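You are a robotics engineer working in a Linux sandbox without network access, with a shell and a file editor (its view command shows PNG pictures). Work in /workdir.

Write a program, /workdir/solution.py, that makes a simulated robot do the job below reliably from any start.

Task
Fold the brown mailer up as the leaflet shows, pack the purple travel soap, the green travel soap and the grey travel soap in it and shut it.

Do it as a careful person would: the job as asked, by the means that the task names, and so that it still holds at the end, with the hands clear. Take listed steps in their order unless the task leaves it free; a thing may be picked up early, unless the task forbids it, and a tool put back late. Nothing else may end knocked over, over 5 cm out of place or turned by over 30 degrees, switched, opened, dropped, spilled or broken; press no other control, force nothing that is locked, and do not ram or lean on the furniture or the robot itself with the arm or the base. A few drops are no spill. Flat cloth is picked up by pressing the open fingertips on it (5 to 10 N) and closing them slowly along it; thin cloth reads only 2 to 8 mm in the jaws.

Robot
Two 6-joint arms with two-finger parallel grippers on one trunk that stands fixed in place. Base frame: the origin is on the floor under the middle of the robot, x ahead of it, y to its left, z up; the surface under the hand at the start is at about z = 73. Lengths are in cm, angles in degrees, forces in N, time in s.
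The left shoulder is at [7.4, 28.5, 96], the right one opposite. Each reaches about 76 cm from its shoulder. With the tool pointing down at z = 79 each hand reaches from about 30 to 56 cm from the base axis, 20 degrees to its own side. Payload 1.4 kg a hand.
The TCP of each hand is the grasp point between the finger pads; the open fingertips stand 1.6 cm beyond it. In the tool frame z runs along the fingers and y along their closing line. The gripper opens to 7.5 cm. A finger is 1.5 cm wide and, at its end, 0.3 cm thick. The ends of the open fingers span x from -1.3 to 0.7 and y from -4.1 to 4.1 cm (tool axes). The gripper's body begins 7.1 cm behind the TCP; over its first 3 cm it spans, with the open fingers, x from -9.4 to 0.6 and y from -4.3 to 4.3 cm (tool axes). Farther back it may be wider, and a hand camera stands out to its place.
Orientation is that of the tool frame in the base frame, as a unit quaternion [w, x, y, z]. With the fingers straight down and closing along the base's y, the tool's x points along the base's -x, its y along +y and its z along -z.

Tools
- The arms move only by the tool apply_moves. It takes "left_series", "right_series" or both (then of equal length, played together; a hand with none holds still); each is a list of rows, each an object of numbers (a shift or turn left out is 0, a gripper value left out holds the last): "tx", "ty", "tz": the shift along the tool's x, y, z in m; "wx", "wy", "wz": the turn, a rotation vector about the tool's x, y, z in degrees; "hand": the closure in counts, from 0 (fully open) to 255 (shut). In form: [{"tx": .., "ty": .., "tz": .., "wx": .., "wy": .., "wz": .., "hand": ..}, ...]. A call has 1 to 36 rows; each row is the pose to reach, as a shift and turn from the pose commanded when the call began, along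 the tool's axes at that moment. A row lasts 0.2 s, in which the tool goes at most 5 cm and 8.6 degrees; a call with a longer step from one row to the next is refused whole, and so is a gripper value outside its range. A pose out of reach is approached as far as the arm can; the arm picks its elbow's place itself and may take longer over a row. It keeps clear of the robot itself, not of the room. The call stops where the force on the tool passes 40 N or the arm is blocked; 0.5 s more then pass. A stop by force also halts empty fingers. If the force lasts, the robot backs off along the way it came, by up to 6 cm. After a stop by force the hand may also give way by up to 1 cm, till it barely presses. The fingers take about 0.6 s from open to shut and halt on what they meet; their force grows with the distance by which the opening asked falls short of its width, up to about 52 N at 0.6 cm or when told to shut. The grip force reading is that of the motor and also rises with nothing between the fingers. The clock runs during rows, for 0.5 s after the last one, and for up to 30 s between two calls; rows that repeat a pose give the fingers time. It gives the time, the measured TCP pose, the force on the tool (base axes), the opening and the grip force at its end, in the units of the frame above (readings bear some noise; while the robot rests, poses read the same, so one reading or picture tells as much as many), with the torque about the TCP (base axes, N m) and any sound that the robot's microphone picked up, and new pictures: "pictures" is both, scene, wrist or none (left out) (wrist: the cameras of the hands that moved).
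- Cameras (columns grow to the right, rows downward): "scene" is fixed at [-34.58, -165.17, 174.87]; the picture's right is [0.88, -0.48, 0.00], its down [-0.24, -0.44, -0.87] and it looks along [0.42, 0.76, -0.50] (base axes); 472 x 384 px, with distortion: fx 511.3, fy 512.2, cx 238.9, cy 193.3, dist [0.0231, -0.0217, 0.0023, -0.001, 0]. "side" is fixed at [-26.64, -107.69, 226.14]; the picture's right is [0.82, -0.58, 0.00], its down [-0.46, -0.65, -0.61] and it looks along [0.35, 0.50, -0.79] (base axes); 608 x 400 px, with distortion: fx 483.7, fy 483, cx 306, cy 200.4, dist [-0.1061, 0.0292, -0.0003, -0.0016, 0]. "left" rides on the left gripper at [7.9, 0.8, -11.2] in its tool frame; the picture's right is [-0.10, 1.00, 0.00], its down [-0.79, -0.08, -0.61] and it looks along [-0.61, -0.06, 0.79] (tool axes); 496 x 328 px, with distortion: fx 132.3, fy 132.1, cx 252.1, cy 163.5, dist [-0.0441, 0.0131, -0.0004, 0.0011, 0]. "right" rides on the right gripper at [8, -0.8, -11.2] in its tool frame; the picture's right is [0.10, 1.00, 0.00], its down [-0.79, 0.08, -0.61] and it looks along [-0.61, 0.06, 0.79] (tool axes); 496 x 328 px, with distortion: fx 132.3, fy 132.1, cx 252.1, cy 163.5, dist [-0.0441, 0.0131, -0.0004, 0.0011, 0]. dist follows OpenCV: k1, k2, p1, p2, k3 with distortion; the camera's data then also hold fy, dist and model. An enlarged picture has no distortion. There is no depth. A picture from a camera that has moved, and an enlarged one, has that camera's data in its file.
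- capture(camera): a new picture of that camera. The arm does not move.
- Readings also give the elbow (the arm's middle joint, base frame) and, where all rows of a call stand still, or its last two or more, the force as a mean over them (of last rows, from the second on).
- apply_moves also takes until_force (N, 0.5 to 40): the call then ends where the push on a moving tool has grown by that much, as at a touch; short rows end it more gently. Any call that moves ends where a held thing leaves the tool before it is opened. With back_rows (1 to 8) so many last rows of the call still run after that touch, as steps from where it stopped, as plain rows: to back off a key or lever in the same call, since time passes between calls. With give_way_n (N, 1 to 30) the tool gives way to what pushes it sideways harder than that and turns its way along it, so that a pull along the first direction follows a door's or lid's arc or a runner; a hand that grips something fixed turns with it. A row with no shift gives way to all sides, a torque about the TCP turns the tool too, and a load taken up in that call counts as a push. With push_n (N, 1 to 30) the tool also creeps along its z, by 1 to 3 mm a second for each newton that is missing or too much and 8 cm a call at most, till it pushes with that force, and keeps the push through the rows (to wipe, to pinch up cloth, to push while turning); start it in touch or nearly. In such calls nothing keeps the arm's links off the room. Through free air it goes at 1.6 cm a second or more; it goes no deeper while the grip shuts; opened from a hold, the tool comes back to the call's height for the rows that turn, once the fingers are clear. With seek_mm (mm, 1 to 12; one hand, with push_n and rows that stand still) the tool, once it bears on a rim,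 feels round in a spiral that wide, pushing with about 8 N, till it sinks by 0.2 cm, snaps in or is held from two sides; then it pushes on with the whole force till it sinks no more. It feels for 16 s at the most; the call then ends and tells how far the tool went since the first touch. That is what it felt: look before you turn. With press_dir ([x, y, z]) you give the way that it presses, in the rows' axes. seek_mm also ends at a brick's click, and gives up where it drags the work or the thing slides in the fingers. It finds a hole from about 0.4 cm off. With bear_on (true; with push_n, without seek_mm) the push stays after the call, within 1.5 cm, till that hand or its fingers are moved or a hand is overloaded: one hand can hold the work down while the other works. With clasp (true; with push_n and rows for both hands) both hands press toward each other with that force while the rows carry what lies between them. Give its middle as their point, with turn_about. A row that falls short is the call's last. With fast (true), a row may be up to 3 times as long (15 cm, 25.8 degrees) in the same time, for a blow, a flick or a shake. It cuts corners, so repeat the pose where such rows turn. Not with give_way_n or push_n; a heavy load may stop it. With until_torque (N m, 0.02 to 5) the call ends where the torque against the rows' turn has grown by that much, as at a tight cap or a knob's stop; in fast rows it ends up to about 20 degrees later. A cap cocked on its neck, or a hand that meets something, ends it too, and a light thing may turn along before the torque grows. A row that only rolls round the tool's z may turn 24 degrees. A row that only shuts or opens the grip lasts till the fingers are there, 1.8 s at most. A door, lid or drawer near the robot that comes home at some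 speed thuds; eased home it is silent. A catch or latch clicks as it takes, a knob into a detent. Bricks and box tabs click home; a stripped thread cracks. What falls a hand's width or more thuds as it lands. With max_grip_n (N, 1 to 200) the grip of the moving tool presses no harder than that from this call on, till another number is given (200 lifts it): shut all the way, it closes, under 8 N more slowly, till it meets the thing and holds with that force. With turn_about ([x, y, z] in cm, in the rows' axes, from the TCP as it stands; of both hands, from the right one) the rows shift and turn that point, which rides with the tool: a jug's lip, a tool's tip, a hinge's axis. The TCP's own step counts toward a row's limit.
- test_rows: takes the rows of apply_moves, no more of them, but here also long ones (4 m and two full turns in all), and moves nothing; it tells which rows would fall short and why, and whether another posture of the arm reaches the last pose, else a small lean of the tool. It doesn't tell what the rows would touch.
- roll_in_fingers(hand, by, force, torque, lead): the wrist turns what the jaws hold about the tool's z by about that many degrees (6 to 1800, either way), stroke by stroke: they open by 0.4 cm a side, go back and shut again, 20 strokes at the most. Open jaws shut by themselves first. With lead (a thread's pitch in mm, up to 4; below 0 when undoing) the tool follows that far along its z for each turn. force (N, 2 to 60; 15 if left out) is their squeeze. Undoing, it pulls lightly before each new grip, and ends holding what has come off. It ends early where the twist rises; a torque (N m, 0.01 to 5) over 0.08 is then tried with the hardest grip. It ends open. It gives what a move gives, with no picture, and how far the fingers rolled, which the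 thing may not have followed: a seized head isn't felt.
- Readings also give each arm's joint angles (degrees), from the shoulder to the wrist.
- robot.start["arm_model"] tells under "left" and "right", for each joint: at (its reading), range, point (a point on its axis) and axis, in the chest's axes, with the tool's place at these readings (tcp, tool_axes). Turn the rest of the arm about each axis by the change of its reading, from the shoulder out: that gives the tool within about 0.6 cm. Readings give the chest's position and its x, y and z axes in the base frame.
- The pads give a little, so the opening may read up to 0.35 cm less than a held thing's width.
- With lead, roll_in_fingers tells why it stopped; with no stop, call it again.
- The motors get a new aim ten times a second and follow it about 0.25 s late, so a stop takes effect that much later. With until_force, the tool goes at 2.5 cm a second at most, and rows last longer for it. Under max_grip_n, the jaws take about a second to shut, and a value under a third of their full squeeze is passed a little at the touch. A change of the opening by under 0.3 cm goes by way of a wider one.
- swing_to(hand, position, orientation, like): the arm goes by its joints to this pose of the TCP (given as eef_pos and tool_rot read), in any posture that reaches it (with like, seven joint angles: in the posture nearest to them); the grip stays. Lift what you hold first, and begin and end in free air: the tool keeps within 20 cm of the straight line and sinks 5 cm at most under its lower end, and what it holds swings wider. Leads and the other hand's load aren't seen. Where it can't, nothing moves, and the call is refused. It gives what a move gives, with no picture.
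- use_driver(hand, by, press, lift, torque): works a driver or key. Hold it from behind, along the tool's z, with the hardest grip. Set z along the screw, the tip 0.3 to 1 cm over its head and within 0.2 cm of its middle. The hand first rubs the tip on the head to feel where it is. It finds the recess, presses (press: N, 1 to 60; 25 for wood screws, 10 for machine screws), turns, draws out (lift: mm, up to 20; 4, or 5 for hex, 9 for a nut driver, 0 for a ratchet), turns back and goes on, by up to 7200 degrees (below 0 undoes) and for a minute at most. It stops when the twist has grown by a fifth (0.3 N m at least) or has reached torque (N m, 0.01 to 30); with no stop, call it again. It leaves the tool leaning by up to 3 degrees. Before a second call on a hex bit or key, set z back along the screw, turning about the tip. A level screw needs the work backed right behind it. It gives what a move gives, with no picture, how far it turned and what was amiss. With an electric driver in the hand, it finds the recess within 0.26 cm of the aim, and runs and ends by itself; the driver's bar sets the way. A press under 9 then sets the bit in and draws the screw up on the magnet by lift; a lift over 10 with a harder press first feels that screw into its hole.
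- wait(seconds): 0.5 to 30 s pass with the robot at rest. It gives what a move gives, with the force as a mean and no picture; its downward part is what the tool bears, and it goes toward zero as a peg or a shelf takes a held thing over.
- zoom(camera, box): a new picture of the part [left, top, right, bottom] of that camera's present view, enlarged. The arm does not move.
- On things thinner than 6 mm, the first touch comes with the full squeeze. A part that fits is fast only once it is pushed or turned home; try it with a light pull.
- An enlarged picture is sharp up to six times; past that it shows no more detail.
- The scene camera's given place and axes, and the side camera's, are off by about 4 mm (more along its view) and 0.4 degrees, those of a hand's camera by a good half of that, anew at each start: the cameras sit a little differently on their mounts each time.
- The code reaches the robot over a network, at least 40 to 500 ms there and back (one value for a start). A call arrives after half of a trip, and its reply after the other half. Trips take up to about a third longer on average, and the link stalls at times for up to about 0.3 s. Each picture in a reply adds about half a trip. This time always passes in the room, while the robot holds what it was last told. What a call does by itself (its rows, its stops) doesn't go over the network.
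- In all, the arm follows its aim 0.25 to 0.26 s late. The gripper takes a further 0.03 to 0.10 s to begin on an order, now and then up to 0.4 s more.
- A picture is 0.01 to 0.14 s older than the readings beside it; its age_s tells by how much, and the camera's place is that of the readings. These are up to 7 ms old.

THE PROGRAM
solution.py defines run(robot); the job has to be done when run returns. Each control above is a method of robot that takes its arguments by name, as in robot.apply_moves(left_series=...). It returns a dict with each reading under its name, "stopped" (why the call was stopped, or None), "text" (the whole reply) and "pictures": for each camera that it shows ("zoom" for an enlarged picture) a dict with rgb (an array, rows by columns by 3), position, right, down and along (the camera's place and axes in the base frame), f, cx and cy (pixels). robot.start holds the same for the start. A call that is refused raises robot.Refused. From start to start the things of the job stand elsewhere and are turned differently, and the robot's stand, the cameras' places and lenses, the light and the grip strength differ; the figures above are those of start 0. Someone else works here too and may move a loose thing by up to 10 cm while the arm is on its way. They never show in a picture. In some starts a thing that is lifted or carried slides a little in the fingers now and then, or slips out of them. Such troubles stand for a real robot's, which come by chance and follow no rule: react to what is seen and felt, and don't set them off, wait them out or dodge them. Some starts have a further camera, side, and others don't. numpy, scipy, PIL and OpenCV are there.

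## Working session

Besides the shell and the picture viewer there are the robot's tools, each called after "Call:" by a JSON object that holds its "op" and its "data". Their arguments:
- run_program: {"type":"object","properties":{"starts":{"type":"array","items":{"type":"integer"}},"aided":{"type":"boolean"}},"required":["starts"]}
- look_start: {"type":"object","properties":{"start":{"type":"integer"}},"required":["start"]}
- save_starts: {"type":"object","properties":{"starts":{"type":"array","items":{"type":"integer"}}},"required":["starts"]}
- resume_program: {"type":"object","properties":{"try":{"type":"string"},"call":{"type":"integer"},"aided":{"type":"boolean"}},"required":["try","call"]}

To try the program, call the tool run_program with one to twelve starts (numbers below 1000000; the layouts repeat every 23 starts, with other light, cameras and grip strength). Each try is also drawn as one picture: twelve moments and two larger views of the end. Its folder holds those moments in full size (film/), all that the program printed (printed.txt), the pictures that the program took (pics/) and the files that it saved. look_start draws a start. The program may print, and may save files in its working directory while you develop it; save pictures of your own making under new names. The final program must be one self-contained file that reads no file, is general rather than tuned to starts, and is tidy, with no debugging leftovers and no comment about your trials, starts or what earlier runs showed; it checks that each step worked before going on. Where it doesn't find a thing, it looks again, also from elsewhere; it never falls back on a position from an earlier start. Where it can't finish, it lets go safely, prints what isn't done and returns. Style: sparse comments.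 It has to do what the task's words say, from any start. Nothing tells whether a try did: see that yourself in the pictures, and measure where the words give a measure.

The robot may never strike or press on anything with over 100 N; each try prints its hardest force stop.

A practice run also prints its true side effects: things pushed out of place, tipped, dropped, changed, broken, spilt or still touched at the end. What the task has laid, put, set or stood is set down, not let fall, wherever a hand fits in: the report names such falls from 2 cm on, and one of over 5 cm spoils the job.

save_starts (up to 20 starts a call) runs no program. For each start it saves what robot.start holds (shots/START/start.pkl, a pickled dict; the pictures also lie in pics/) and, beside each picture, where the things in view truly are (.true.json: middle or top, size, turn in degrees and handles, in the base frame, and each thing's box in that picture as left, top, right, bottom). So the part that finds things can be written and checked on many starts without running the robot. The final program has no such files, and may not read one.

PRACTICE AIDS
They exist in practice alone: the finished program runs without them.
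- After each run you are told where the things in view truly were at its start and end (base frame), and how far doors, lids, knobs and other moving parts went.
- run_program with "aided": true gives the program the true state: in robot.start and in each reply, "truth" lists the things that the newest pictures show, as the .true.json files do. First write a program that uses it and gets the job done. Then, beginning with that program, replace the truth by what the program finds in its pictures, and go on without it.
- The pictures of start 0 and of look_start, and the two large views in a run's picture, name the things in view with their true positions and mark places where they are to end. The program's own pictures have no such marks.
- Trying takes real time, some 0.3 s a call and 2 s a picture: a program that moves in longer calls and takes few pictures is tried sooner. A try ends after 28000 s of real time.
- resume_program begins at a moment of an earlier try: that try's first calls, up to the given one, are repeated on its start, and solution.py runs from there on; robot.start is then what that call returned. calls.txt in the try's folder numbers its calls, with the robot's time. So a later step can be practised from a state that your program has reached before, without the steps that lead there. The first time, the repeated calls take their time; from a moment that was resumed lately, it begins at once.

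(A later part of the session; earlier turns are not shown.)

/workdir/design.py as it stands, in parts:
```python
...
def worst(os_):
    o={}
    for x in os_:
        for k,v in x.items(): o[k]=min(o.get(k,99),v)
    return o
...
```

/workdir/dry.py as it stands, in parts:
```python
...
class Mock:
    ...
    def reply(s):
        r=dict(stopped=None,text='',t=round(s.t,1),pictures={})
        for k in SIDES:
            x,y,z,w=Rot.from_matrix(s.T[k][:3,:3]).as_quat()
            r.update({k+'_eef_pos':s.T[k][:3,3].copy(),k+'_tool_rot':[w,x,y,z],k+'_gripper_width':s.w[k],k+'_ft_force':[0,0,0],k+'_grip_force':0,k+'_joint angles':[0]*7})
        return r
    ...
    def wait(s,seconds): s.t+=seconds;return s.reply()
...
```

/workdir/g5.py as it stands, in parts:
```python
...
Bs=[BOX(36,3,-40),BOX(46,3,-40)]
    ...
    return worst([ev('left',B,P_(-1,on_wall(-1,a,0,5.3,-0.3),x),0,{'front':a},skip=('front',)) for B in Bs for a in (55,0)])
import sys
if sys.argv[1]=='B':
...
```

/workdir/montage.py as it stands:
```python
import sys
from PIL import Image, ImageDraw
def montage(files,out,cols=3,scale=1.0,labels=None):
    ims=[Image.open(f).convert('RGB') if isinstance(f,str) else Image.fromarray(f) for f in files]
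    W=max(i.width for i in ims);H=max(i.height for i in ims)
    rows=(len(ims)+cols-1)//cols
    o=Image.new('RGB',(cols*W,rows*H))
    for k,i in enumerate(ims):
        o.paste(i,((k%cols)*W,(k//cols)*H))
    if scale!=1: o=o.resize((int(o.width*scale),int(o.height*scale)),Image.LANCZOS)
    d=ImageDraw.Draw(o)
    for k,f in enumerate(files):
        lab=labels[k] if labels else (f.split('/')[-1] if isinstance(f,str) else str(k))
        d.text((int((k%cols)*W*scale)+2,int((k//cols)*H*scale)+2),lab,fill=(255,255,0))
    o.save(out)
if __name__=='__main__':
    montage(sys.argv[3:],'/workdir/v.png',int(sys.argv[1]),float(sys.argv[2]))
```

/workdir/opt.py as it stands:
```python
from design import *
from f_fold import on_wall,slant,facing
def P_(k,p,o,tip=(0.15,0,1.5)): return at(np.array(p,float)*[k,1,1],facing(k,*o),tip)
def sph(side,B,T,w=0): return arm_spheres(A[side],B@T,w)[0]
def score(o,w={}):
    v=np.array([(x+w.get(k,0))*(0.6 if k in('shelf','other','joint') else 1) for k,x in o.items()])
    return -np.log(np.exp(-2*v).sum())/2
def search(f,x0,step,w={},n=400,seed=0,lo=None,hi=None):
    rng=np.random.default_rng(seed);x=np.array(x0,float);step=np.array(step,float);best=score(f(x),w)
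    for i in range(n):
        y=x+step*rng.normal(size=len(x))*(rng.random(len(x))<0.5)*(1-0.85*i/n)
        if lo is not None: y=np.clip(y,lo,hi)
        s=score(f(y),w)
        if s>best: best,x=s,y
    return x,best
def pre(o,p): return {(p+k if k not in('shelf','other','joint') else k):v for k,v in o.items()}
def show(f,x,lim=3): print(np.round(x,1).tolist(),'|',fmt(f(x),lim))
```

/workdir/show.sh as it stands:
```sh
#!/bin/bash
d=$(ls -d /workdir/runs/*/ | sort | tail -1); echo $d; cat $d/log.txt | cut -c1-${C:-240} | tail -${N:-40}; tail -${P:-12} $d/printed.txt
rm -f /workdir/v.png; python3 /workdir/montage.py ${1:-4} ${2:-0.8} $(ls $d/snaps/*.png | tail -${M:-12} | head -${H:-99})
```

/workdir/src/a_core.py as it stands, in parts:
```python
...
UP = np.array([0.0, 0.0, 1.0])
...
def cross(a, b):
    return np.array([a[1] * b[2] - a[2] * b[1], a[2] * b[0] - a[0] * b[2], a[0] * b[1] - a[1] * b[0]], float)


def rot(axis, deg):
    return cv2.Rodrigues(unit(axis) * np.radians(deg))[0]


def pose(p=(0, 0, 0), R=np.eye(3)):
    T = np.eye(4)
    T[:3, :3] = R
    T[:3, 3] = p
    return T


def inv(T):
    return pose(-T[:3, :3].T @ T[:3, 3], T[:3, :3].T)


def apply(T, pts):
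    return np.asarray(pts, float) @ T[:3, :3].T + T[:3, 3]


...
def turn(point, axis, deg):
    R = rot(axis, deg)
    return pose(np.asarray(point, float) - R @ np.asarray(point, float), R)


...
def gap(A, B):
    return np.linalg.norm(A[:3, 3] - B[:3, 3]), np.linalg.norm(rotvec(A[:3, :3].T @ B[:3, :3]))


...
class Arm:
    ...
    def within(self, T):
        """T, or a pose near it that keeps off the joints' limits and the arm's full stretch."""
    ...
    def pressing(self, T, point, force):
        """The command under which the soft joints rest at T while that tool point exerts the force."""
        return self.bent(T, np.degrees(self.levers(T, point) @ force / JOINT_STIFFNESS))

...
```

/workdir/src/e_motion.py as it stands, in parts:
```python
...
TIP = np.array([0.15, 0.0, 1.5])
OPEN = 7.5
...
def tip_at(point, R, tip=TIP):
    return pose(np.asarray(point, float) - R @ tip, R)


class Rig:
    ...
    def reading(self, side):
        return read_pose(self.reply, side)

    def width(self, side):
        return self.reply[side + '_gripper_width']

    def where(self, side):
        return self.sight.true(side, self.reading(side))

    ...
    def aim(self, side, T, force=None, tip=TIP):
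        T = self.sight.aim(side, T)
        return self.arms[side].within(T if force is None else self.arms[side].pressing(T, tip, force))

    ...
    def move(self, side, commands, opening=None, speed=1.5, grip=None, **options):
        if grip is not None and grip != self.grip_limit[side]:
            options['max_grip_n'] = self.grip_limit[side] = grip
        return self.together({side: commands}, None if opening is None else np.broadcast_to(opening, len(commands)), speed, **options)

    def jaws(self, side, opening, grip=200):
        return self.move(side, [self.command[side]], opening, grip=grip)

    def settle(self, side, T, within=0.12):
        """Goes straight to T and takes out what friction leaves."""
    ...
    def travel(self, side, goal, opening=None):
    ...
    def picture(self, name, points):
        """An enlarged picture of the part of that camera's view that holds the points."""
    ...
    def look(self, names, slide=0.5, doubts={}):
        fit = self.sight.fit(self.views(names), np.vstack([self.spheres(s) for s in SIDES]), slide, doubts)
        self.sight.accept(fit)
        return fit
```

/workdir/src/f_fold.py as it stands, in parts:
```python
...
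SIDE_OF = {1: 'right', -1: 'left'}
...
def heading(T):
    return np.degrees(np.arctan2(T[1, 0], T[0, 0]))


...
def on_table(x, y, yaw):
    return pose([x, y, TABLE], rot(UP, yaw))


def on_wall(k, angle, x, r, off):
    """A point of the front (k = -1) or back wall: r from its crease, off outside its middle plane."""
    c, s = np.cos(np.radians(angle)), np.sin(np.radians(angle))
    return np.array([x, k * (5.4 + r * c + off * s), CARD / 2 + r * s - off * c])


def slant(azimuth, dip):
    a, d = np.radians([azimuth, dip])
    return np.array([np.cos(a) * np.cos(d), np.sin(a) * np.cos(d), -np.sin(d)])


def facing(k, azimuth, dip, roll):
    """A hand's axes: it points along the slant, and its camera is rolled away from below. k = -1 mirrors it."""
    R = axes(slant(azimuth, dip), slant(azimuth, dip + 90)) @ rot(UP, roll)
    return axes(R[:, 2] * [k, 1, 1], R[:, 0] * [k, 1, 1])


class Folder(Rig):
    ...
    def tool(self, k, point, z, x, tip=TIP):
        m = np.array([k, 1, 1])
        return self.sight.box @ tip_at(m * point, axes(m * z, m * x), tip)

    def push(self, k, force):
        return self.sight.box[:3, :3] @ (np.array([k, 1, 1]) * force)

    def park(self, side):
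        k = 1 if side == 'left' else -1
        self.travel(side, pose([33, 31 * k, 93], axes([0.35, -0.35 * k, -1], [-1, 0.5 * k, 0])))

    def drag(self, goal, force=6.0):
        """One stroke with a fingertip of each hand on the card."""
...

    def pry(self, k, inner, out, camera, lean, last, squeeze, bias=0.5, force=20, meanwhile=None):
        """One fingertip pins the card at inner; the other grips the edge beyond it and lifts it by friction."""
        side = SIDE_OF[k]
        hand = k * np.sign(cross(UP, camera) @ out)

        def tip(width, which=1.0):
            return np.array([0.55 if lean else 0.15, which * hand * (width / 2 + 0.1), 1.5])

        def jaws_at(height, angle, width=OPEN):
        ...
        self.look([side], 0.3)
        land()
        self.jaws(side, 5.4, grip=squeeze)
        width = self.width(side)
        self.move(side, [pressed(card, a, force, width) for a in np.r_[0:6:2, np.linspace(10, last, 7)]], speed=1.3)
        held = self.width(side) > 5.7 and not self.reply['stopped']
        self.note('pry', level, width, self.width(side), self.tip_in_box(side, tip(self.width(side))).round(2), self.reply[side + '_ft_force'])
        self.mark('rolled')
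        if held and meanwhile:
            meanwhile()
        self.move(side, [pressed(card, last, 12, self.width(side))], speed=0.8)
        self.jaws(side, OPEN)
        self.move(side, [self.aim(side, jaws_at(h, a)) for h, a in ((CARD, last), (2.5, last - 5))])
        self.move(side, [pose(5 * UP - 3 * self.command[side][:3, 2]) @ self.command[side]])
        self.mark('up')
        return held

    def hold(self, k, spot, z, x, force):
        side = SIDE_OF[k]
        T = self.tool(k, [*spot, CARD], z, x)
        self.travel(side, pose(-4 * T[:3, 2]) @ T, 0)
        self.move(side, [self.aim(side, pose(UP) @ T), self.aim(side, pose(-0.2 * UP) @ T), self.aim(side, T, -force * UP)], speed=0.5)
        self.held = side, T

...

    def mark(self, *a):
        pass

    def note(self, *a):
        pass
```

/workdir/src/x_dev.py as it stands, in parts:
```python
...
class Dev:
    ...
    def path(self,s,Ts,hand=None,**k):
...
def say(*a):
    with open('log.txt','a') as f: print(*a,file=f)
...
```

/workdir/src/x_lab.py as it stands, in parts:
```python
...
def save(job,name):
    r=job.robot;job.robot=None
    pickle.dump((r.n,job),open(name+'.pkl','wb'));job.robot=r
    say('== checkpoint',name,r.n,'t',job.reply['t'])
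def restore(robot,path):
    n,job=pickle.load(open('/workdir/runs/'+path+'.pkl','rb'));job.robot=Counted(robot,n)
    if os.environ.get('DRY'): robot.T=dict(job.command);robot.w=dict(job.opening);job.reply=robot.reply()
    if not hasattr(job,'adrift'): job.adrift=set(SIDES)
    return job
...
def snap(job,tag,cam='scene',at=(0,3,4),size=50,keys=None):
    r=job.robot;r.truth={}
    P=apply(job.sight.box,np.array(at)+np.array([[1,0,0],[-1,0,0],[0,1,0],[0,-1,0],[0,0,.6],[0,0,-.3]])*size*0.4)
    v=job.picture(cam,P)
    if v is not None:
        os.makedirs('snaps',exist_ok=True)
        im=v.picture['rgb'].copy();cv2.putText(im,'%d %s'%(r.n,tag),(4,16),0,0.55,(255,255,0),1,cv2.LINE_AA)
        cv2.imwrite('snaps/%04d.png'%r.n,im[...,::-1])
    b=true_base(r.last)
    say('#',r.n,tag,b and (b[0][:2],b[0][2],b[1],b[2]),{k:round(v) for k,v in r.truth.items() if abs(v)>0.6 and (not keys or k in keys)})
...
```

```bash
cd /workdir; cat >> g5.py <<'E'
E
python3 - <<'E'
import re
s=open('/workdir/g5.py').read()
s=s[:s.index('import sys')]+'''
def entry(x):
    o=[]
    for B in Bs:
        o.append(ev('left',B,P_(-1,(x[3]+1.5,-14.5,.75),x[:3]),0,{}))
        o.append(ev('left',B,P_(-1,(x[3],-11.2,.75),x[:3]),0,{'front':35},skip=('front',)))
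    return worst(o)
def seeC(x):
    return worst([ev('right',B,P_(1,(7.5+d,x[3],.8),x[:3]),0,{}) for B in Bs for d in (0,8)])
for r in (90,60,-50):
    x,s=search(entry,[120,30,r,6],[8,3,10,1],{'front':1.0,'ear_fL':1.5,'table':0.5},300,lo=[60,15,-180,-5],hi=[180,80,180,7.5]);show(entry,x)
for Bs[:] in ([BOX(36,3,-40),BOX(46,3,-40)],[BOX(36,8,-40),BOX(46,3,-40)],[BOX(35,3,-30),BOX(46,3,-30)],[BOX(35,8,-30),BOX(46,3,-30)]):
    print();[show(seeC,np.array([az,27,90,12.])) for az in (170,178,186)];show(entry,np.array([120,30,80,6.]))
'''
open('/workdir/g5.py','w').write(s)
E
python3 g5.py
```

```text
[114.1, 22.2, 69.3, 7.5] | ear_fL 0.6 table 0.9 front 1.0 shelf 2.9 joint 4.5
[128.7, 26.7, 86.6, 7.5] | ear_fL -0.1 table 1.1 front 1.2 shelf 2.8 joint 4.9
[126.1, 37.8, -37.1, 6.8] | front 0.5 table 1.4 ear_fL 1.7 joint 2.7

[170.0, 27.0, 90.0, 12.0] | joint -1.8 shelf 0.4 table 1.2
[178.0, 27.0, 90.0, 12.0] | table 1.2 joint 1.3 shelf 2.8
[186.0, 27.0, 90.0, 12.0] | table 1.2 joint 4.6
[120.0, 30.0, 80.0, 6.0] | ear_fL -0.1 front 0.2 shelf 0.7 table 1.2 joint 5.2

[170.0, 27.0, 90.0, 12.0] | joint -2.7 shelf 0.2 table 1.2
[178.0, 27.0, 90.0, 12.0] | joint -0.5 table 1.2 shelf 2.4
[186.0, 27.0, 90.0, 12.0] | table 1.2 joint 2.2
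[120.0, 30.0, 80.0, 6.0] | ear_fL -0.1 front 0.2 shelf 0.7 table 1.2 joint 5.6

[170.0, 27.0, 90.0, 12.0] | table 1.2 joint 3.2
[178.0, 27.0, 90.0, 12.0] | table 1.2 joint 5.5
[186.0, 27.0, 90.0, 12.0] | table 1.2 joint 6.0
[120.0, 30.0, 80.0, 6.0] | shelf -0.8 ear_fL -0.1 front 0.2 table 1.2 joint 1.7

[170.0, 27.0, 90.0, 12.0] | table 1.2 joint 1.6
[178.0, 27.0, 90.0, 12.0] | table 1.2 joint 4.1
[186.0, 27.0, 90.0, 12.0] | table 1.2 joint 6.2
[120.0, 30.0, 80.0, 6.0] | shelf -0.8 ear_fL -0.1 front 0.2 table 1.2 joint 2.9
```

```bash
cd /workdir; python3 - <<'E'
s=open('src/f_fold.py').read()
a=s.index("    def hold(");b=s.index("    def mark")
s=s[:a]+'''    def spot(self, k, point, attitude, tip=TIP):
        return self.sight.box @ tip_at(np.array([k, 1, 1]) * point, facing(k, *attitude), tip)

    def lead(self, k, path, attitude, force=(0, 0, 0), speed=1.2, **options):
        """Leads the fingertips through points of the box's frame."""
        side = SIDE_OF[k]
        attitude, force = np.broadcast_to(attitude, (len(path), 3)), np.broadcast_to(force, (len(path), 3))
        return self.move(side, [self.aim(side, self.spot(k, p, a), self.push(k, f)) for p, a, f in zip(path, attitude, force)],
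                         speed=speed, **options)

    def hold(self, k, spot, attitude, force, height=1.0):
        point = np.array([*spot, CARD])
        back = -slant(*attitude[:2])
        self.travel(SIDE_OF[k], self.spot(k, point + height * UP + 3 * back, attitude), 0)
        self.lead(k, [point + height * UP], attitude)
        self.lead(k, [point - 0.2 * UP, point], attitude, [0 * UP, -force * UP], 0.5)
        self.held = k, point, attitude

    def unhold(self):
        k, point, attitude = self.held
        self.lead(k, [point, point + UP - 5 * slant(*attitude[:2])], attitude)

    def tip_in_box(self, side, tip=TIP):
        return apply(inv(self.sight.box) @ self.where(side), tip)

    def sweep(self, k, wall, x, attitudes, start, peak, dwell):
        """The shut fingers press the front (wall = -1) or back wall over, from outside, to the peak angle."""
        side = SIDE_OF[k]

        def arc(angles, off=0.6, speed=1.0, press=1.0):
            return self.lead(k, [on_wall(wall, a, x, 5.3, off) for a in angles],
                             [[np.interp(a, list(attitudes), v) for v in zip(*attitudes.values())] for a in angles],
                             [(on_wall(wall, a, 0, 0, 0) - on_wall(wall, a, 0, 0, 1)) * press * np.interp(a, [20, 80, 150], [1, 2.5, 4])
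                              for a in angles], speed)

        def reached():
            _, y, z = self.tip_in_box(side) * [1, wall, 1] - [0, 5.4, CARD / 2]
            return np.degrees(np.arctan2(z, y) + np.arcsin(0.6 / np.hypot(y, z)))

        asked = peak - 10
        for part in np.array_split(np.linspace(start, asked, int((asked - start) / 8) + 2), 3):
            arc(part)
            self.mark('%d' % part[-1], side)
        for _ in range(5):
            self.note('reached', reached())
            if reached() > peak - 1.5:
                break
            asked += 0.9 * (peak - reached())
            arc([asked], speed=0.7)
        self.wait(dwell)
        self.mark('peak', side)
        arc(np.linspace(asked, 0.6 * peak - 15, 9), 0.8, 1.3, 0)

    def lift_front(self):
        self.hold(1, (2, 2), (180, 60, 10), 12)
        attitude = 120, 26, 75
        self.travel('left', self.spot(-1, [8.5, -16, 2.5], attitude), 0)
        self.lead(-1, [[8, -14.2, 0.7], [7, -11.3, 0.7]], attitude, speed=0.8)
        self.mark('under', 'left')
        self.sweep(-1, -1, 6.5, {15: attitude, 100: (120, 45, 80)}, 18, 95, 1)
        self.lead(-1, [[9, -16, 4]], attitude)
        self.unhold()

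    def raise_back(self):
        rest, presser, rod = self.sight.angles['front'], (135, 66, 0), (178, 27, 90)
        arc = [on_wall(-1, a, 0, 5.3, -0.25) for a in np.linspace(rest + 8, 0, 7)]
        self.travel('left', self.spot(-1, arc[0] + 4 * UP, presser), 0)
        self.lead(-1, arc, presser, np.outer(np.linspace(0, 4, 7), -UP), 0.8)
        self.mark('seesaw', 'left')
        tipped = self.sight.box
        self.sight.box = tipped @ turn([0, -5.4, 0], [1, 0, 0], rest - 20)
        self.travel('right', tipped @ inv(self.sight.box) @ self.spot(1, [19, 11.8, 2.5], rod), 0)
        self.sight.box = tipped
        self.lead(1, [[17.5, 11.8, 0.9], [7.5, 12.2, 0.8]], rod)
        self.mark('under', 'right')
        self.lead(-1, arc[::-1] + [arc[0] + 3 * UP], presser, speed=0.8)
        self.mark('lowered')
        self.hold(-1, (2, -3), (135, 52, 60), 12, 3)
        self.mark('holding', 'left')
        self.sweep(1, 1, 7.0, {50: rod, 100: (186, 36, 92), 150: (194, 44, 95)}, 20, 148, 12)
        self.lead(1, [on_wall(1, 70, 17, 8, 0.8)], (182, 32, 90))
        self.unhold()

    def finish_front(self):
        self.hold(1, (3.5, 3.4), (146, 63, -35), 12)
        attitudes = {50: (122, 38, 50), 150: (115, 54, 90)}
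        start = self.sight.angles['front'] - 10
        self.travel('left', self.spot(-1, on_wall(-1, start, 4, 10, 0.8), attitudes[50]), 0)
        self.sweep(-1, -1, 3.5, attitudes, start, 148, 12)
        self.lead(-1, [on_wall(-1, 70, 5, 10, 1)], attitudes[50])
        self.unhold()

'''+s[b:]
s=s.replace(", meanwhile=None","").replace('''        if held and meanwhile:
            meanwhile()
''','')
open('src/f_fold.py','w').write(s)
E
cat > solution.py <<'E'
import sys
sys.path.insert(0,'/workdir/src')
from x_lab import *
def run(robot):
    j=restore(robot,'031_start14/dragged');S=j.sight
    j.drag(on_table(45,3,-125));j.park('left');j.park('right');j.look(['left','right','scene'],2);j.mark('dragged')
    say(S.box[:3,3],heading(S.box));save(j,'dragged')
    for i in range(3):
        if j.pry(1,(0,-5.25),[0,-1,0],[1,0,0],0.5,50,9,force=17) or os.environ.get('DRY'): break
    S.angles['front']=20
    save(j,'pried')
    j.lift_front();j.mark('half');S.angles['front']=j.robot.truth.get('front',50)
    save(j,'half')
    if os.environ.get('DRY'):
        j.raise_back();S.angles['back']=88;j.finish_front()
E
python3 dry.py 14
```

```text
== checkpoint dragged 80 t 21.0
== checkpoint pried 101 t 60.5
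== checkpoint half 120 t 85.3
robot time 178 cpu 2
```

Call:
{"op": "resume_program", "data": {"try": "031_start14", "call": 66, "aided": true}}

```text
start 14: the program ran to its end; ended at 289 s after 108 calls; force stops 0; side effects: none; picture: runs/048_start14/film.png
truly, at the start (base frame, cm): brown mailer middle [46.9, -2.9, 73.1], turned -85.0 degrees; travel soap middle [42.4, 25.9, 73.9], turned 11.0 degrees; brown mailer inside top [47.3, -2.8, 73.3], turned -85.0 degrees; travel soap middle [54.5, 37.3, 73.9], turned 102.0 degrees; travel soap middle [49.8, -45.8, 73.9], turned -98.0 degrees; brown mailer left front ear middle [36.9, 8.7, 73.1], turned to -0.0 degrees (shut 90.0, open 0.0); brown mailer left wall top middle [45.2, 15.0, 73.1], turned to 0.0 degrees (shut 90.0, open 0.0); brown mailer left inner wall middle [44.9, 19.0, 73.1], turned to 0.0 degrees (shut 90.0, open 0.0); brown mailer left outer wall middle [45.6, 11.1, 73.1], turned to -0.0 degrees (shut 90.0, open 0.0); brown mailer front wall middle [37.9, -3.7, 73.1], turned to -0.0 degrees (shut 90.0, open 0.0); brown mailer right front ear middle [39.1, -16.0, 73.1], turned to -0.0 degrees (shut 90.0, open 0.0); brown mailer left back ear middle [54.6, 10.3, 73.1], turned to 0.0 degrees (shut 90.0, open 0.0); brown mailer right outer wall middle [48.1, -16.8, 73.1], turned to -0.0 degrees (shut 90.0, open 0.0); brown mailer right wall top middle [48.5, -20.8, 73.1], turned to 0.0 degrees (shut 90.0, open 0.0); brown mailer right inner wall middle [48.8, -24.7, 73.1], turned to 0.0 degrees (shut 90.0, open 0.0); brown mailer back wall middle [55.9, -2.0, 73.1], turned to -0.0 degrees (shut 90.0, open 0.0)
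truly, at the end (base frame, cm): brown mailer middle [44.6, 3.1, 73.2], turned -123.0 degrees; travel soap middle [42.0, 46.9, 73.9], turned 11.0 degrees; brown mailer inside top [44.9, 2.8, 73.3], turned -123.0 degrees; travel soap middle [54.5, 37.3, 73.9], turned 102.0 degrees; travel soap middle [49.8, -45.8, 73.9], turned -98.0 degrees; brown mailer left front ear middle [43.8, 18.3, 73.2], turned to 0.1 degrees (shut 90.0, open 0.0); brown mailer back wall middle [52.2, -1.9, 73.2], turned to 0.0 degrees (shut 90.0, open 0.0); brown mailer right outer wall middle [37.0, -8.7, 73.2], turned to 0.0 degrees (shut 90.0, open 0.0); brown mailer right back ear middle [45.3, -12.2, 73.2], turned to 0.1 degrees (shut 90.0, open 0.0); brown mailer front wall middle [37.0, 8.0, 73.2], turned to 0.0 degrees (shut 90.0, open 0.0); brown mailer right front ear middle [30.3, -2.5, 73.2], turned to 0.2 degrees (shut 90.0, open 0.0); brown mailer right wall top middle [34.8, -12.0, 73.2], turned to 0.1 degrees (shut 90.0, open 0.0); brown mailer left outer wall middle [52.2, 14.8, 73.2], turned to 0.0 degrees (shut 90.0, open 0.0); brown mailer lid middle [59.6, -6.7, 73.2], turned to -0.0 degrees (shut 90.0, open 0.0); brown mailer right inner wall middle [32.7, -15.3, 73.2], turned to -0.0 degrees (shut 90.0, open 0.0); brown mailer right lid wing middle [53.1, -16.6, 73.2], turned to 0.0 degrees (shut 90.0, open 0.0)
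truly, parts that move: brown mailer left front ear turns from 90 (shut) to 0 (open) degrees: -0 at the start, -0 to 0.1 on the way, 0.1 at the end; brown mailer left wall top turns from 90 (shut) to 0 (open) degrees: 0 at the start, 0 to 0.3 on the way, 0.2 at the end; brown mailer left inner wall turns from 90 (shut) to 0 (open) degrees: 0 at the start, -0.1 to 0 on the way, -0.1 at the end; brown mailer left outer wall turns from 90 (shut) to 0 (open) degrees: -0 at the start, -0 to 0.1 on the way, 0 at the end; brown mailer front wall turns from 90 (shut) to 0 (open) degrees: -0 at the start, -0 to 0.1 on the way, 0 at the end; brown mailer right front ear turns from 90 (shut) to 0 (open) degrees: -0 at the start, -0 to 0.2 on the way, 0.2 at the end; brown mailer left back ear turns from 90 (shut) to 0 (open) degrees: 0 at the start, 0 to 0.1 on the way, 0.1 at the end; brown mailer right outer wall turns from 90 (shut) to 0 (open) degrees: -0 at the start, -0 to 0.2 on the way, 0 at the end
```

```bash
cd /workdir; ./show.sh 4 0.8
```

```text
/workdir/runs/048_start14/
      miss [array([4.63, 0.71, 0.  ]), array([-2.78,  1.94,  0.  ])]
      miss [array([-1.33, -0.15,  0.  ]), array([-0.08, -0.64,  0.  ])]
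      miss [array([-1.61,  0.03,  0.  ]), array([ 0.37, -0.76,  0.  ])]
      miss [array([-1.59, -0.19,  0.  ]), array([ 0.61, -0.52,  0.  ])]
# 83 dragged ([45.2, 2.7], 73.2, -123.0, 0) {}
[45.35308835  2.79805058 73.        ] -123.04936027262009
== checkpoint dragged 83 t 124.9
      landed [ 0.34 -5.38 -0.11]
      pry -0.5 6.41 5.28 [ 0.16 -5.57 -0.3 ] [-2.4, 0.6, 16.3]
# 98 rolled ([44.9, 2.8], 73.2, -123.0, 0) {}
# 103 up ([44.9, 2.8], 73.2, -123.0, 0) {}
      landed [ 0.39 -5.45 -0.07]
      landed [ 0.77 -5.17 -0.07]
      pry -0.5 6.17 5.3 [ 0.6  -5.52 -0.24] [-2.6, -0.6, 15.5]
# 124 rolled ([44.7, 3.0], 73.2, -123.0, 0) {}
# 129 up ([44.7, 3.0], 73.2, -123.0, 0) {}
      landed [ 0.29 -5.49 -0.04]
      landed [ 0.67 -5.2  -0.06]
      pry -0.5 6.07 5.26 [ 0.49 -5.6  -0.3 ] [-2.0, -0.2, 16.0]
# 150 rolled ([44.5, 3.1], 73.2, -123.0, 0) {}
# 155 up ([44.6, 3.1], 73.2, -123.0, 0) {}
== checkpoint pried 155 t 259.4
# 162 under ([44.6, 3.1], 73.1, -123.0, 0) {}
      tip [ -7.1  -11.37   0.91] F [ 0.9  1.7 -0.9] w 0.0
# 164 40 ([44.6, 3.1], 73.1, -123.0, 0) {}
      tip [-6.67 -9.39  3.66] F [ 0.5  0.4 -0.9] w 0.0
# 166 62 ([44.6, 3.1], 73.1, -123.0, 0) {}
      tip [-6.85 -7.61  5.3 ] F [ 0.5  0.1 -0.8] w 0.0
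# 168 85 ([44.6, 3.1], 73.1, -123.0, 0) {}
      tip [-7.04 -5.38  5.96] F [ 0.3  0.1 -0.5] w 0.0
      reached 96.16423465606249
# 170 peak ([44.6, 3.1], 73.1, -123.0, 0) {}
      tip [-7.06 -5.37  5.96] F [ 0.3  0.2 -0.6] w 0.0
# 174 half ([44.6, 3.1], 73.2, -123.0, 0) {}
== checkpoint half 174 t 288.5
```

View /workdir/v.png

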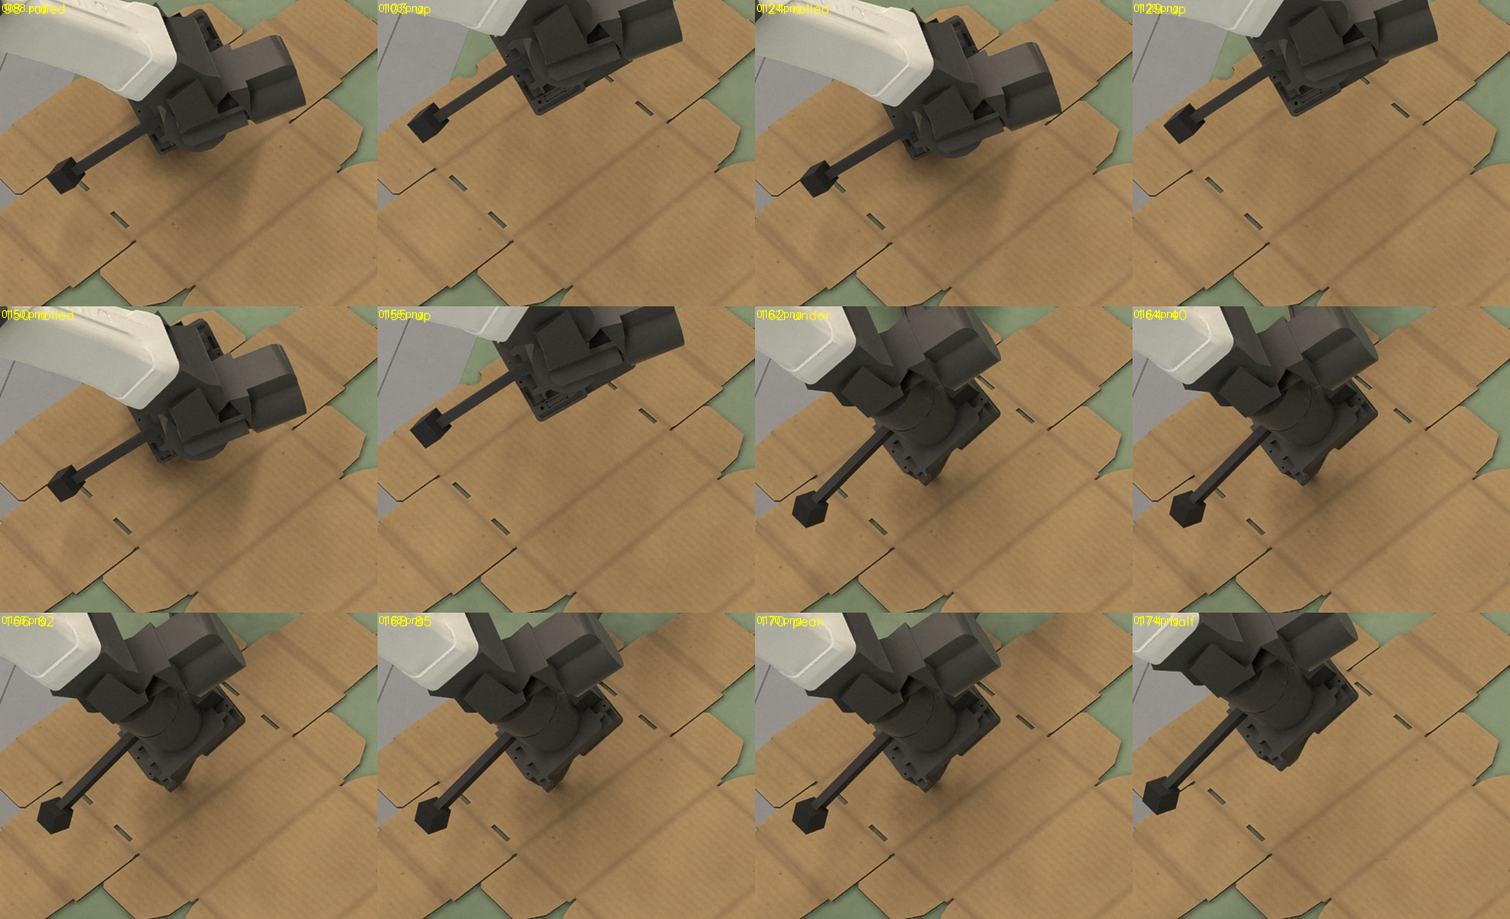

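```bash
cd /workdir; python3 - <<'E'
s=open('src/f_fold.py').read()
a=s.index("    def pry(");b=s.index("    def spot(")
s=s[:a]+'''    def pry(self, k, inner, out, camera, lean, last, squeeze, force=20, level=-2.2, share=0.3):
        """One fingertip pins the card at inner; the other grips the edge beyond it and lifts it by friction."""
        side = SIDE_OF[k]
        arm = self.arms[side]
        hand = k * np.sign(cross(UP, camera) @ out)
        axis = cross(self.push(k, out), UP)

        def tip(which=1.0):
            return np.array([0.55 if lean else 0.15, which * hand * (self.width(side) / 2 + 0.1), 1.5])

        def jaws_at(height):
            R = rot(cross(out, UP), level)
            return self.tool(k, [*inner, height], R @ (-UP - lean * np.array(camera)), R @ camera, tip())

        def bear(T, which, force=force):
            return arm.within(arm.pressing(T, tip(which), -force * UP))

        def state(tag):
            self.note(tag, self.tip_in_box(side, tip()).round(2), self.tip_in_box(side, tip(-1)).round(2), self.width(side))

        self.travel(side, jaws_at(3), OPEN)
        self.look([side], 0.7)
        self.settle(side, jaws_at(1.5))
        self.look([side], 0.3)
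        self.settle(side, jaws_at(1.3))
        state('hover')
        self.move(side, [pose(-1.0 * UP) @ self.command[side], bear(self.sight.aim(side, jaws_at(0.1)), share)], speed=0.45)
        state('down')
        for _ in range(4):
            self.move(side, [bear(self.reading(side), share)])
            state('level')
        self.jaws(side, 5.4, grip=squeeze)
        state('shut')
        T = self.reading(side)
        rolled = [turn(apply(T, tip()), axis, a) @ T for a in np.r_[0:6:2, np.linspace(10, last, 7)]]
        self.move(side, [bear(R, 1) for R in rolled], speed=1.3)
        held = self.width(side) > 5.7 and not self.reply['stopped']
        state('HELD' if held else 'LOST')
        self.mark('rolled')
        self.move(side, [bear(self.reading(side), 1, 10)], speed=0.8)
        self.jaws(side, OPEN)
        T = self.reading(side)
        self.move(side, [T, pose(2 * UP) @ T, pose(6 * UP - 3 * T[:3, 2]) @ T])
        return held

'''+s[b:]
open('src/f_fold.py','w').write(s)
E
cat > solution.py <<'E'
import sys
sys.path.insert(0,'/workdir/src')
from x_lab import *
def run(robot):
    j=restore(robot,'048_start14/dragged');S=j.sight
    for x,y,lv in ((-4,-5.55,-2.2),(-4,-5.55,1),(-4,-5.55,-5.5),(4,-5.9,-2.2),(4,-5.4,-2.2)):
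        say('---',x,y,lv)
        j.pry(1,(x,y),[0,-1,0],[1,0,0],0.5,27,10,force=20,level=lv)
E
python3 dry.py 14
```

```text
robot time 114 cpu 2
```

Call:
{"op": "resume_program", "data": {"try": "048_start14", "call": 83, "aided": true}}

```text
start 14: the program ran to its end; ended at 289 s after 102 calls; force stops 0; side effects: none; picture: runs/049_start14/film.png
truly, at the start (base frame, cm): brown mailer middle [46.9, -2.9, 73.1], turned -85.0 degrees; travel soap middle [42.4, 25.9, 73.9], turned 11.0 degrees; brown mailer inside top [47.3, -2.8, 73.3], turned -85.0 degrees; travel soap middle [54.5, 37.3, 73.9], turned 102.0 degrees; travel soap middle [49.8, -45.8, 73.9], turned -98.0 degrees; brown mailer left front ear middle [36.9, 8.7, 73.1], turned to -0.0 degrees (shut 90.0, open 0.0); brown mailer left wall top middle [45.2, 15.0, 73.1], turned to 0.0 degrees (shut 90.0, open 0.0); brown mailer left inner wall middle [44.9, 19.0, 73.1], turned to 0.0 degrees (shut 90.0, open 0.0); brown mailer left outer wall middle [45.6, 11.1, 73.1], turned to -0.0 degrees (shut 90.0, open 0.0); brown mailer front wall middle [37.9, -3.7, 73.1], turned to -0.0 degrees (shut 90.0, open 0.0); brown mailer right front ear middle [39.1, -16.0, 73.1], turned to -0.0 degrees (shut 90.0, open 0.0); brown mailer left back ear middle [54.6, 10.3, 73.1], turned to 0.0 degrees (shut 90.0, open 0.0); brown mailer right outer wall middle [48.1, -16.8, 73.1], turned to -0.0 degrees (shut 90.0, open 0.0); brown mailer right wall top middle [48.5, -20.8, 73.1], turned to 0.0 degrees (shut 90.0, open 0.0); brown mailer right inner wall middle [48.8, -24.7, 73.1], turned to 0.0 degrees (shut 90.0, open 0.0); brown mailer back wall middle [55.9, -2.0, 73.1], turned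 to -0.0 degrees (shut 90.0, open 0.0)
truly, at the end (base frame, cm): brown mailer middle [44.4, 3.2, 73.2], turned -122.0 degrees; travel soap middle [42.0, 46.9, 73.9], turned 11.0 degrees; brown mailer inside top [44.8, 2.9, 73.3], turned -122.0 degrees; travel soap middle [54.5, 37.3, 73.9], turned 102.0 degrees; travel soap middle [49.8, -45.8, 73.9], turned -98.0 degrees; brown mailer front wall middle [36.8, 8.0, 73.7], turned to 9.3 degrees (shut 90.0, open 0.0); brown mailer right front ear middle [30.3, -2.6, 73.7], turned to 0.3 degrees (shut 90.0, open 0.0); brown mailer right outer wall middle [36.9, -8.7, 73.2], turned to 0.4 degrees (shut 90.0, open 0.0); brown mailer right wall top middle [34.8, -12.0, 73.2], turned to 0.1 degrees (shut 90.0, open 0.0); brown mailer left front ear middle [43.6, 18.4, 73.7], turned to 0.2 degrees (shut 90.0, open 0.0); brown mailer back wall middle [52.1, -1.7, 73.2], turned to -0.0 degrees (shut 90.0, open 0.0); brown mailer right inner wall middle [32.7, -15.4, 73.2], turned to -0.0 degrees (shut 90.0, open 0.0); brown mailer right back ear middle [45.3, -12.1, 73.2], turned to 0.1 degrees (shut 90.0, open 0.0); brown mailer left outer wall middle [51.9, 15.0, 73.2], turned to 0.1 degrees (shut 90.0, open 0.0); brown mailer left back ear middle [58.6, 8.9, 73.2], turned to 0.1 degrees (shut 90.0, open 0.0); brown mailer left wall top middle [54.0, 18.4, 73.2], turned to 0.2 degrees (shut 90.0, open 0.0)
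truly, parts that move: brown mailer left front ear turns from 90 (shut) to 0 (open) degrees: -0 at the start, -0 to 0.2 on the way, 0.2 at the end; brown mailer left wall top turns from 90 (shut) to 0 (open) degrees: 0 at the start, 0 to 0.3 on the way, 0.2 at the end; brown mailer left inner wall turns from 90 (shut) to 0 (open) degrees: 0 at the start, -0.1 to 0 on the way, -0.1 at the end; brown mailer left outer wall turns from 90 (shut) to 0 (open) degrees: -0 at the start, -0 to 0.2 on the way, 0.1 at the end; brown mailer front wall turns from 90 (shut) to 0 (open) degrees: -0 at the start, -0 to 28.8 on the way, 9.3 at the end; brown mailer right front ear turns from 90 (shut) to 0 (open) degrees: -0 at the start, -0 to 0.3 on the way, 0.3 at the end; brown mailer left back ear turns from 90 (shut) to 0 (open) degrees: 0 at the start, 0 to 0.1 on the way, 0.1 at the end; brown mailer right outer wall turns from 90 (shut) to 0 (open) degrees: -0 at the start, -0 to 0.4 on the way, 0.4 at the end
```

```bash
cd /workdir; N=70 ./show.sh 4 0.8
```

```text
/workdir/runs/049_start14/
--- -4 -5.55 -2.2
      hover [-4.02 -5.53  1.37] [ -4.01 -13.21   1.08] 7.49
      down [-3.49 -5.9  -0.16] [ -3.47 -13.59  -0.29] 7.49
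      level [-3.44 -5.81 -0.16] [ -3.44 -13.5   -0.31] 7.49
      level [-3.46 -5.87 -0.17] [ -3.44 -13.56  -0.3 ] 7.49
      level [-3.37 -5.87 -0.22] [ -3.35 -13.56  -0.36] 7.49
      level [-3.37 -5.86 -0.22] [ -3.36 -13.55  -0.36] 7.49
      shut [-3.43 -6.27 -0.16] [ -3.4  -13.14  -0.31] 6.67
      HELD [-3.54 -6.06 -0.23] [ -3.5  -11.52   2.21] 5.78
# 102 rolled ([44.9, 2.9], 73.2, -123.0, 0) {}
--- -4 -5.55 1
      hover [-3.94 -5.58  1.23] [ -3.93 -13.27   1.39] 7.49
      down [-3.28 -5.48 -0.22] [ -3.22 -13.16  -0.31] 7.49
      level [-3.2  -5.56 -0.24] [ -3.13 -13.25  -0.36] 7.49
      level [-3.12 -5.61 -0.33] [ -3.03 -13.3   -0.42] 7.49
      level [-3.25 -5.53 -0.21] [ -3.17 -13.22  -0.33] 7.49
      level [-3.21 -5.57 -0.24] [ -3.13 -13.26  -0.34] 7.49
      shut [-3.26 -5.88 -0.19] [ -3.19 -12.82  -0.3 ] 6.74
      LOST [-3.36 -5.76 -0.24] [ -3.26 -11.09   2.1 ] 5.62
# 121 rolled ([44.7, 3.0], 73.2, -123.0, 0) {}
--- -4 -5.55 -5.5
      hover [-3.91 -5.57  1.17] [ -3.91 -13.22   0.47] 7.49
      down [-3.38 -5.88 -0.05] [ -3.48 -13.52  -0.37] 7.44
      level [-3.16 -5.89 -0.25] [ -3.34 -13.55  -0.41] 7.46
      level [-3.26 -5.83 -0.23] [ -3.44 -13.49  -0.34] 7.46
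      level [-3.27 -5.81 -0.22] [ -3.45 -13.47  -0.35] 7.46
      level [-3.26 -5.78 -0.23] [ -3.44 -13.44  -0.35] 7.46
      shut [-3.26 -6.06 -0.21] [ -3.42 -13.    -0.33] 6.74
      LOST [-3.41 -5.99 -0.22] [ -3.51 -11.11   2.04] 5.4
# 143 rolled ([44.5, 3.2], 73.2, -122.0, 0) {}
--- 4 -5.9 -2.2
      hover [ 4.04 -5.88  1.34] [  4.02 -13.57   1.06] 7.49
      down [ 4.55 -5.87 -0.11] [  4.61 -13.55  -0.58] 7.49
      level [ 4.54 -5.9  -0.1 ] [  4.63 -13.56  -0.74] 7.49
      level [ 4.54 -5.9  -0.09] [  4.72 -13.55  -0.83] 7.49
      level [ 4.54 -5.89 -0.11] [  4.79 -13.53  -0.94] 7.49
      level [ 4.54 -5.9  -0.1 ] [  4.85 -13.53  -1.08] 7.49
      shut [ 4.54 -6.06 -0.08] [  4.79 -12.6   -1.05] 6.41
      HELD [ 4.5  -5.89  0.1 ] [  4.74 -12.22   1.98] 6.41
# 163 rolled ([44.4, 3.2], 73.1, -122.0, 0) {'front': 25}
--- 4 -5.4 -2.2
      hover [ 3.94 -5.43  1.34] [  3.94 -13.11   1.05] 7.49
      down [ 4.47 -5.4  -0.2 ] [  4.55 -13.08  -0.65] 7.49
      level [ 4.53 -5.42 -0.21] [  4.68 -13.09  -0.77] 7.49
      level [ 4.49 -5.44 -0.19] [  4.74 -13.09  -0.87] 7.49
      level [ 4.45 -5.41 -0.18] [  4.75 -13.06  -0.99] 7.49
      level [ 4.49 -5.41 -0.19] [  4.85 -13.04  -1.11] 7.49
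      shut [ 4.48 -5.44 -0.16] [  4.78 -12.33  -1.13] 6.77
      HELD [ 4.45 -5.3  -0.16] [  4.7  -11.92   1.88] 6.74
# 182 rolled ([44.4, 3.2], 73.1, -122.0, 0) {'front': 29}
```

```bash
cd /workdir; cat > src/x_pry.py <<'E'
from x_lab import *
def pry(self,k,inner,out,camera,lean,rolls,squeeze,force=20,level=-2.2,share=0.3,shots=False,late=1.0,key='front',speed=1.3,keep=None):
    side=SIDE_OF[k];arm=self.arms[side];hand=k*np.sign(cross(UP,camera)@out);axis=cross(self.push(k,out),UP)
    def tip(which=1.0): return np.array([0.55 if lean>0 else 0.15 if lean==0 else -0.3,which*hand*(self.width(side)/2+0.1),1.5])
    def jaws_at(height):
        R=rot(cross(out,UP),level);return self.tool(k,[*inner,height],R@(-UP-lean*np.array(camera)),R@camera,tip())
    def bear(T,which,force=force): return arm.within(arm.pressing(T,tip(which),-force*UP))
    self.travel(side,jaws_at(2.5),OPEN);self.look([side],0.7)
    self.settle(side,jaws_at(1.3))
    self.move(side,[pose(-1.0*UP)@self.command[side],bear(self.sight.aim(side,jaws_at(0.1)),share)],speed=0.45)
    for _ in range(2): self.move(side,[bear(self.reading(side),share)])
    a,b=self.tip_in_box(side,tip()),self.tip_in_box(side,tip(-1))
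    self.jaws(side,5.4,grip=squeeze)
    log=['pin %.2f %.2f tilt %.2f shut %.2f |'%(a[0],a[1],b[2]-a[2],self.width(side))]
    def shot(tag):
        r=self.robot;r.truth={}
        P=apply(self.where(side),tip(-1)+np.array([[1,0,0],[-1,0,0],[0,1,0],[0,-1,0]])*1.0)
        v=self.picture(side,P)
        if shots:
            os.makedirs('snaps',exist_ok=True);im=v.picture['rgb'].copy();im=(255*(im/255.)**.6).astype(np.uint8)
            cv2.putText(im,tag,(4,36),0,0.7,(255,255,0),2,cv2.LINE_AA);cv2.imwrite('snaps/%04d.png'%r.n,im[...,::-1])
        return r.truth.get(key,-9)
    if shots: shot('shut')
    T=self.reading(side);w0=self.width(side);t0=tip();last=0
    for a in rolls:
        self.move(side,[arm.within(arm.pressing(turn(apply(T,t0),axis,u)@T,t0*[1,late,1],-force*UP)) for u in np.linspace(last,a,2+int((a-last)/5))[1:]],speed=speed);last=a
        log.append('%d: %.0f/%.0f w%.2f'%(a,gap(T,self.reading(side))[1],shot('%d'%a),self.width(side)))
        if self.width(side)<w0-0.6: break
    say(*log)
    self.move(side,[bear(self.reading(side),1,10)],speed=0.8);self.jaws(side,OPEN)
    T=self.reading(side);self.move(side,[T,pose(2*UP)@T,pose(5*UP)@T])
E
cat > solution.py <<'E'
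import sys
sys.path.insert(0,'/workdir/src')
from x_pry import *
def run(robot):
    j=restore(robot,'048_start14/dragged');S=j.sight
    R=(2,5,9,14,20)
    for y,lean,sq,P,sh in ((-5.2,.5,10,20,1),(-5.2,0,10,20,1),(-5.2,.5,6,12,0),(-5.2,0,6,12,0),(-5.2,0,14,26,0),(-5.2,-.3,10,20,0)):
        say('---',y,lean,sq,P)
        pry(j,1,(-6,y),[0,-1,0],[1,0,0],lean,R,sq,force=P,shots=sh)
E
python3 dry.py 14
```

```text
robot time 24 cpu 0Traceback (most recent call last):
  File "/workdir/dry.py", line 43, in <module>
    try: runpy.run_path('/workdir/solution.py')['run'](m)
         ~~~~~~~~~~~~~~~~~~~~~~~~~~~~~~~~~~~~~~~~~~~~~^^^
  File "/workdir/solution.py", line 9, in run
    pry(j,1,(-6,y),[0,-1,0],[1,0,0],lean,R,sq,force=P,shots=sh)
    ~~~^^^^^^^^^^^^^^^^^^^^^^^^^^^^^^^^^^^^^^^^^^^^^^^^^^^^^^^^
  File "/workdir/src/x_pry.py", line 8, in pry
    self.travel(side,jaws_at(2.5),OPEN);self.look([side],0.7)
    ~~~~~~~~~~~^^^^^^^^^^^^^^^^^^^^^^^^
  File "/workdir/src/e_motion.py", line 189, in travel
    way = self.route(side, goal, self.width(side))
  File "/workdir/src/e_motion.py", line 141, in route
    raise Trouble('the %s hand cannot reach its place' % side)
e_motion.Trouble: the right hand cannot reach its place
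```

Call:
{"op": "resume_program", "data": {"try": "048_start14", "call": 83, "aided": true}}

```text
start 14: the program crashed; ended at 161 s after 23 calls; force stops 0; side effects: none; picture: runs/050_start14/film.png
truly, at the start (base frame, cm): brown mailer middle [46.9, -2.9, 73.1], turned -85.0 degrees; travel soap middle [42.4, 25.9, 73.9], turned 11.0 degrees; brown mailer inside top [47.3, -2.8, 73.3], turned -85.0 degrees; travel soap middle [54.5, 37.3, 73.9], turned 102.0 degrees; travel soap middle [49.8, -45.8, 73.9], turned -98.0 degrees; brown mailer left front ear middle [36.9, 8.7, 73.1], turned to -0.0 degrees (shut 90.0, open 0.0); brown mailer left wall top middle [45.2, 15.0, 73.1], turned to 0.0 degrees (shut 90.0, open 0.0); brown mailer left inner wall middle [44.9, 19.0, 73.1], turned to 0.0 degrees (shut 90.0, open 0.0); brown mailer left outer wall middle [45.6, 11.1, 73.1], turned to -0.0 degrees (shut 90.0, open 0.0); brown mailer front wall middle [37.9, -3.7, 73.1], turned to -0.0 degrees (shut 90.0, open 0.0); brown mailer right front ear middle [39.1, -16.0, 73.1], turned to -0.0 degrees (shut 90.0, open 0.0); brown mailer left back ear middle [54.6, 10.3, 73.1], turned to 0.0 degrees (shut 90.0, open 0.0); brown mailer right outer wall middle [48.1, -16.8, 73.1], turned to -0.0 degrees (shut 90.0, open 0.0); brown mailer right wall top middle [48.5, -20.8, 73.1], turned to 0.0 degrees (shut 90.0, open 0.0); brown mailer right inner wall middle [48.8, -24.7, 73.1], turned to 0.0 degrees (shut 90.0, open 0.0); brown mailer back wall middle [55.9, -2.0, 73.1], turned to -0.0 degrees (shut 90.0, open 0.0)
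truly, at the end (base frame, cm): brown mailer middle [45.2, 2.7, 73.2], turned -123.0 degrees; travel soap middle [42.0, 46.9, 73.9], turned 11.0 degrees; brown mailer inside top [45.5, 2.5, 73.3], turned -123.0 degrees; travel soap middle [54.5, 37.3, 73.9], turned 102.0 degrees; travel soap middle [49.8, -45.8, 73.9], turned -98.0 degrees; brown mailer front wall middle [37.6, 7.6, 73.3], turned to 3.0 degrees (shut 90.0, open 0.0); brown mailer left front ear middle [44.4, 18.0, 73.3], turned to 0.1 degrees (shut 90.0, open 0.0); brown mailer left outer wall middle [52.7, 14.5, 73.2], turned to 0.0 degrees (shut 90.0, open 0.0); brown mailer left wall top middle [54.9, 17.8, 73.2], turned to 0.3 degrees (shut 90.0, open 0.0); brown mailer right front ear middle [31.0, -2.9, 73.3], turned to 0.1 degrees (shut 90.0, open 0.0); brown mailer left inner wall middle [57.0, 21.1, 73.2], turned to -0.1 degrees (shut 90.0, open 0.0); brown mailer back wall middle [52.8, -2.2, 73.2], turned to -0.0 degrees (shut 90.0, open 0.0); brown mailer left back ear middle [59.4, 8.3, 73.2], turned to 0.1 degrees (shut 90.0, open 0.0); brown mailer right outer wall middle [37.6, -9.0, 73.2], turned to 0.0 degrees (shut 90.0, open 0.0); brown mailer right back ear middle [45.9, -12.5, 73.2], turned to 0.1 degrees (shut 90.0, open 0.0); brown mailer right wall top middle [35.4, -12.4, 73.2], turned to 0.2 degrees (shut 90.0, open 0.0)
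truly, parts that move: brown mailer left front ear turns from 90 (shut) to 0 (open) degrees: -0 at the start, -0 to 0.1 on the way, 0.1 at the end; brown mailer left wall top turns from 90 (shut) to 0 (open) degrees: 0 at the start, 0 to 0.3 on the way, 0.3 at the end; brown mailer left inner wall turns from 90 (shut) to 0 (open) degrees: 0 at the start, -0.1 to 0 on the way, -0.1 at the end; brown mailer left outer wall turns from 90 (shut) to 0 (open) degrees: -0 at the start, -0 to -0 on the way, 0 at the end; brown mailer front wall turns from 90 (shut) to 0 (open) degrees: -0 at the start, -0 to 17.4 on the way, 3 at the end; brown mailer right front ear turns from 90 (shut) to 0 (open) degrees: -0 at the start, -0 to 0.1 on the way, 0.1 at the end; brown mailer left back ear turns from 90 (shut) to 0 (open) degrees: 0 at the start, 0 to 0.1 on the way, 0.1 at the end; brown mailer right outer wall turns from 90 (shut) to 0 (open) degrees: -0 at the start, -0 to -0 on the way, 0 at the end
Traceback (most recent call last):
  File "solution.py", line 9, in run
    pry(j,1,(-6,y),[0,-1,0],[1,0,0],lean,R,sq,force=P,shots=sh)
    ~~~^^^^^^^^^^^^^^^^^^^^^^^^^^^^^^^^^^^^^^^^^^^^^^^^^^^^^^^^
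  File "/workdir/src/x_pry.py", line 8, in pry
    self.travel(side,jaws_at(2.5),OPEN);self.look([side],0.7)
    ~~~~~~~~~~~^^^^^^^^^^^^^^^^^^^^^^^^
  File "/workdir/src/e_motion.py", line 189, in travel
    way = self.route(side, goal, self.width(side))
  File "/workdir/src/e_motion.py", line 141, in route
    raise Trouble('the %s hand cannot reach its place' % side)
e_motion.Trouble: the right hand cannot reach its place
```

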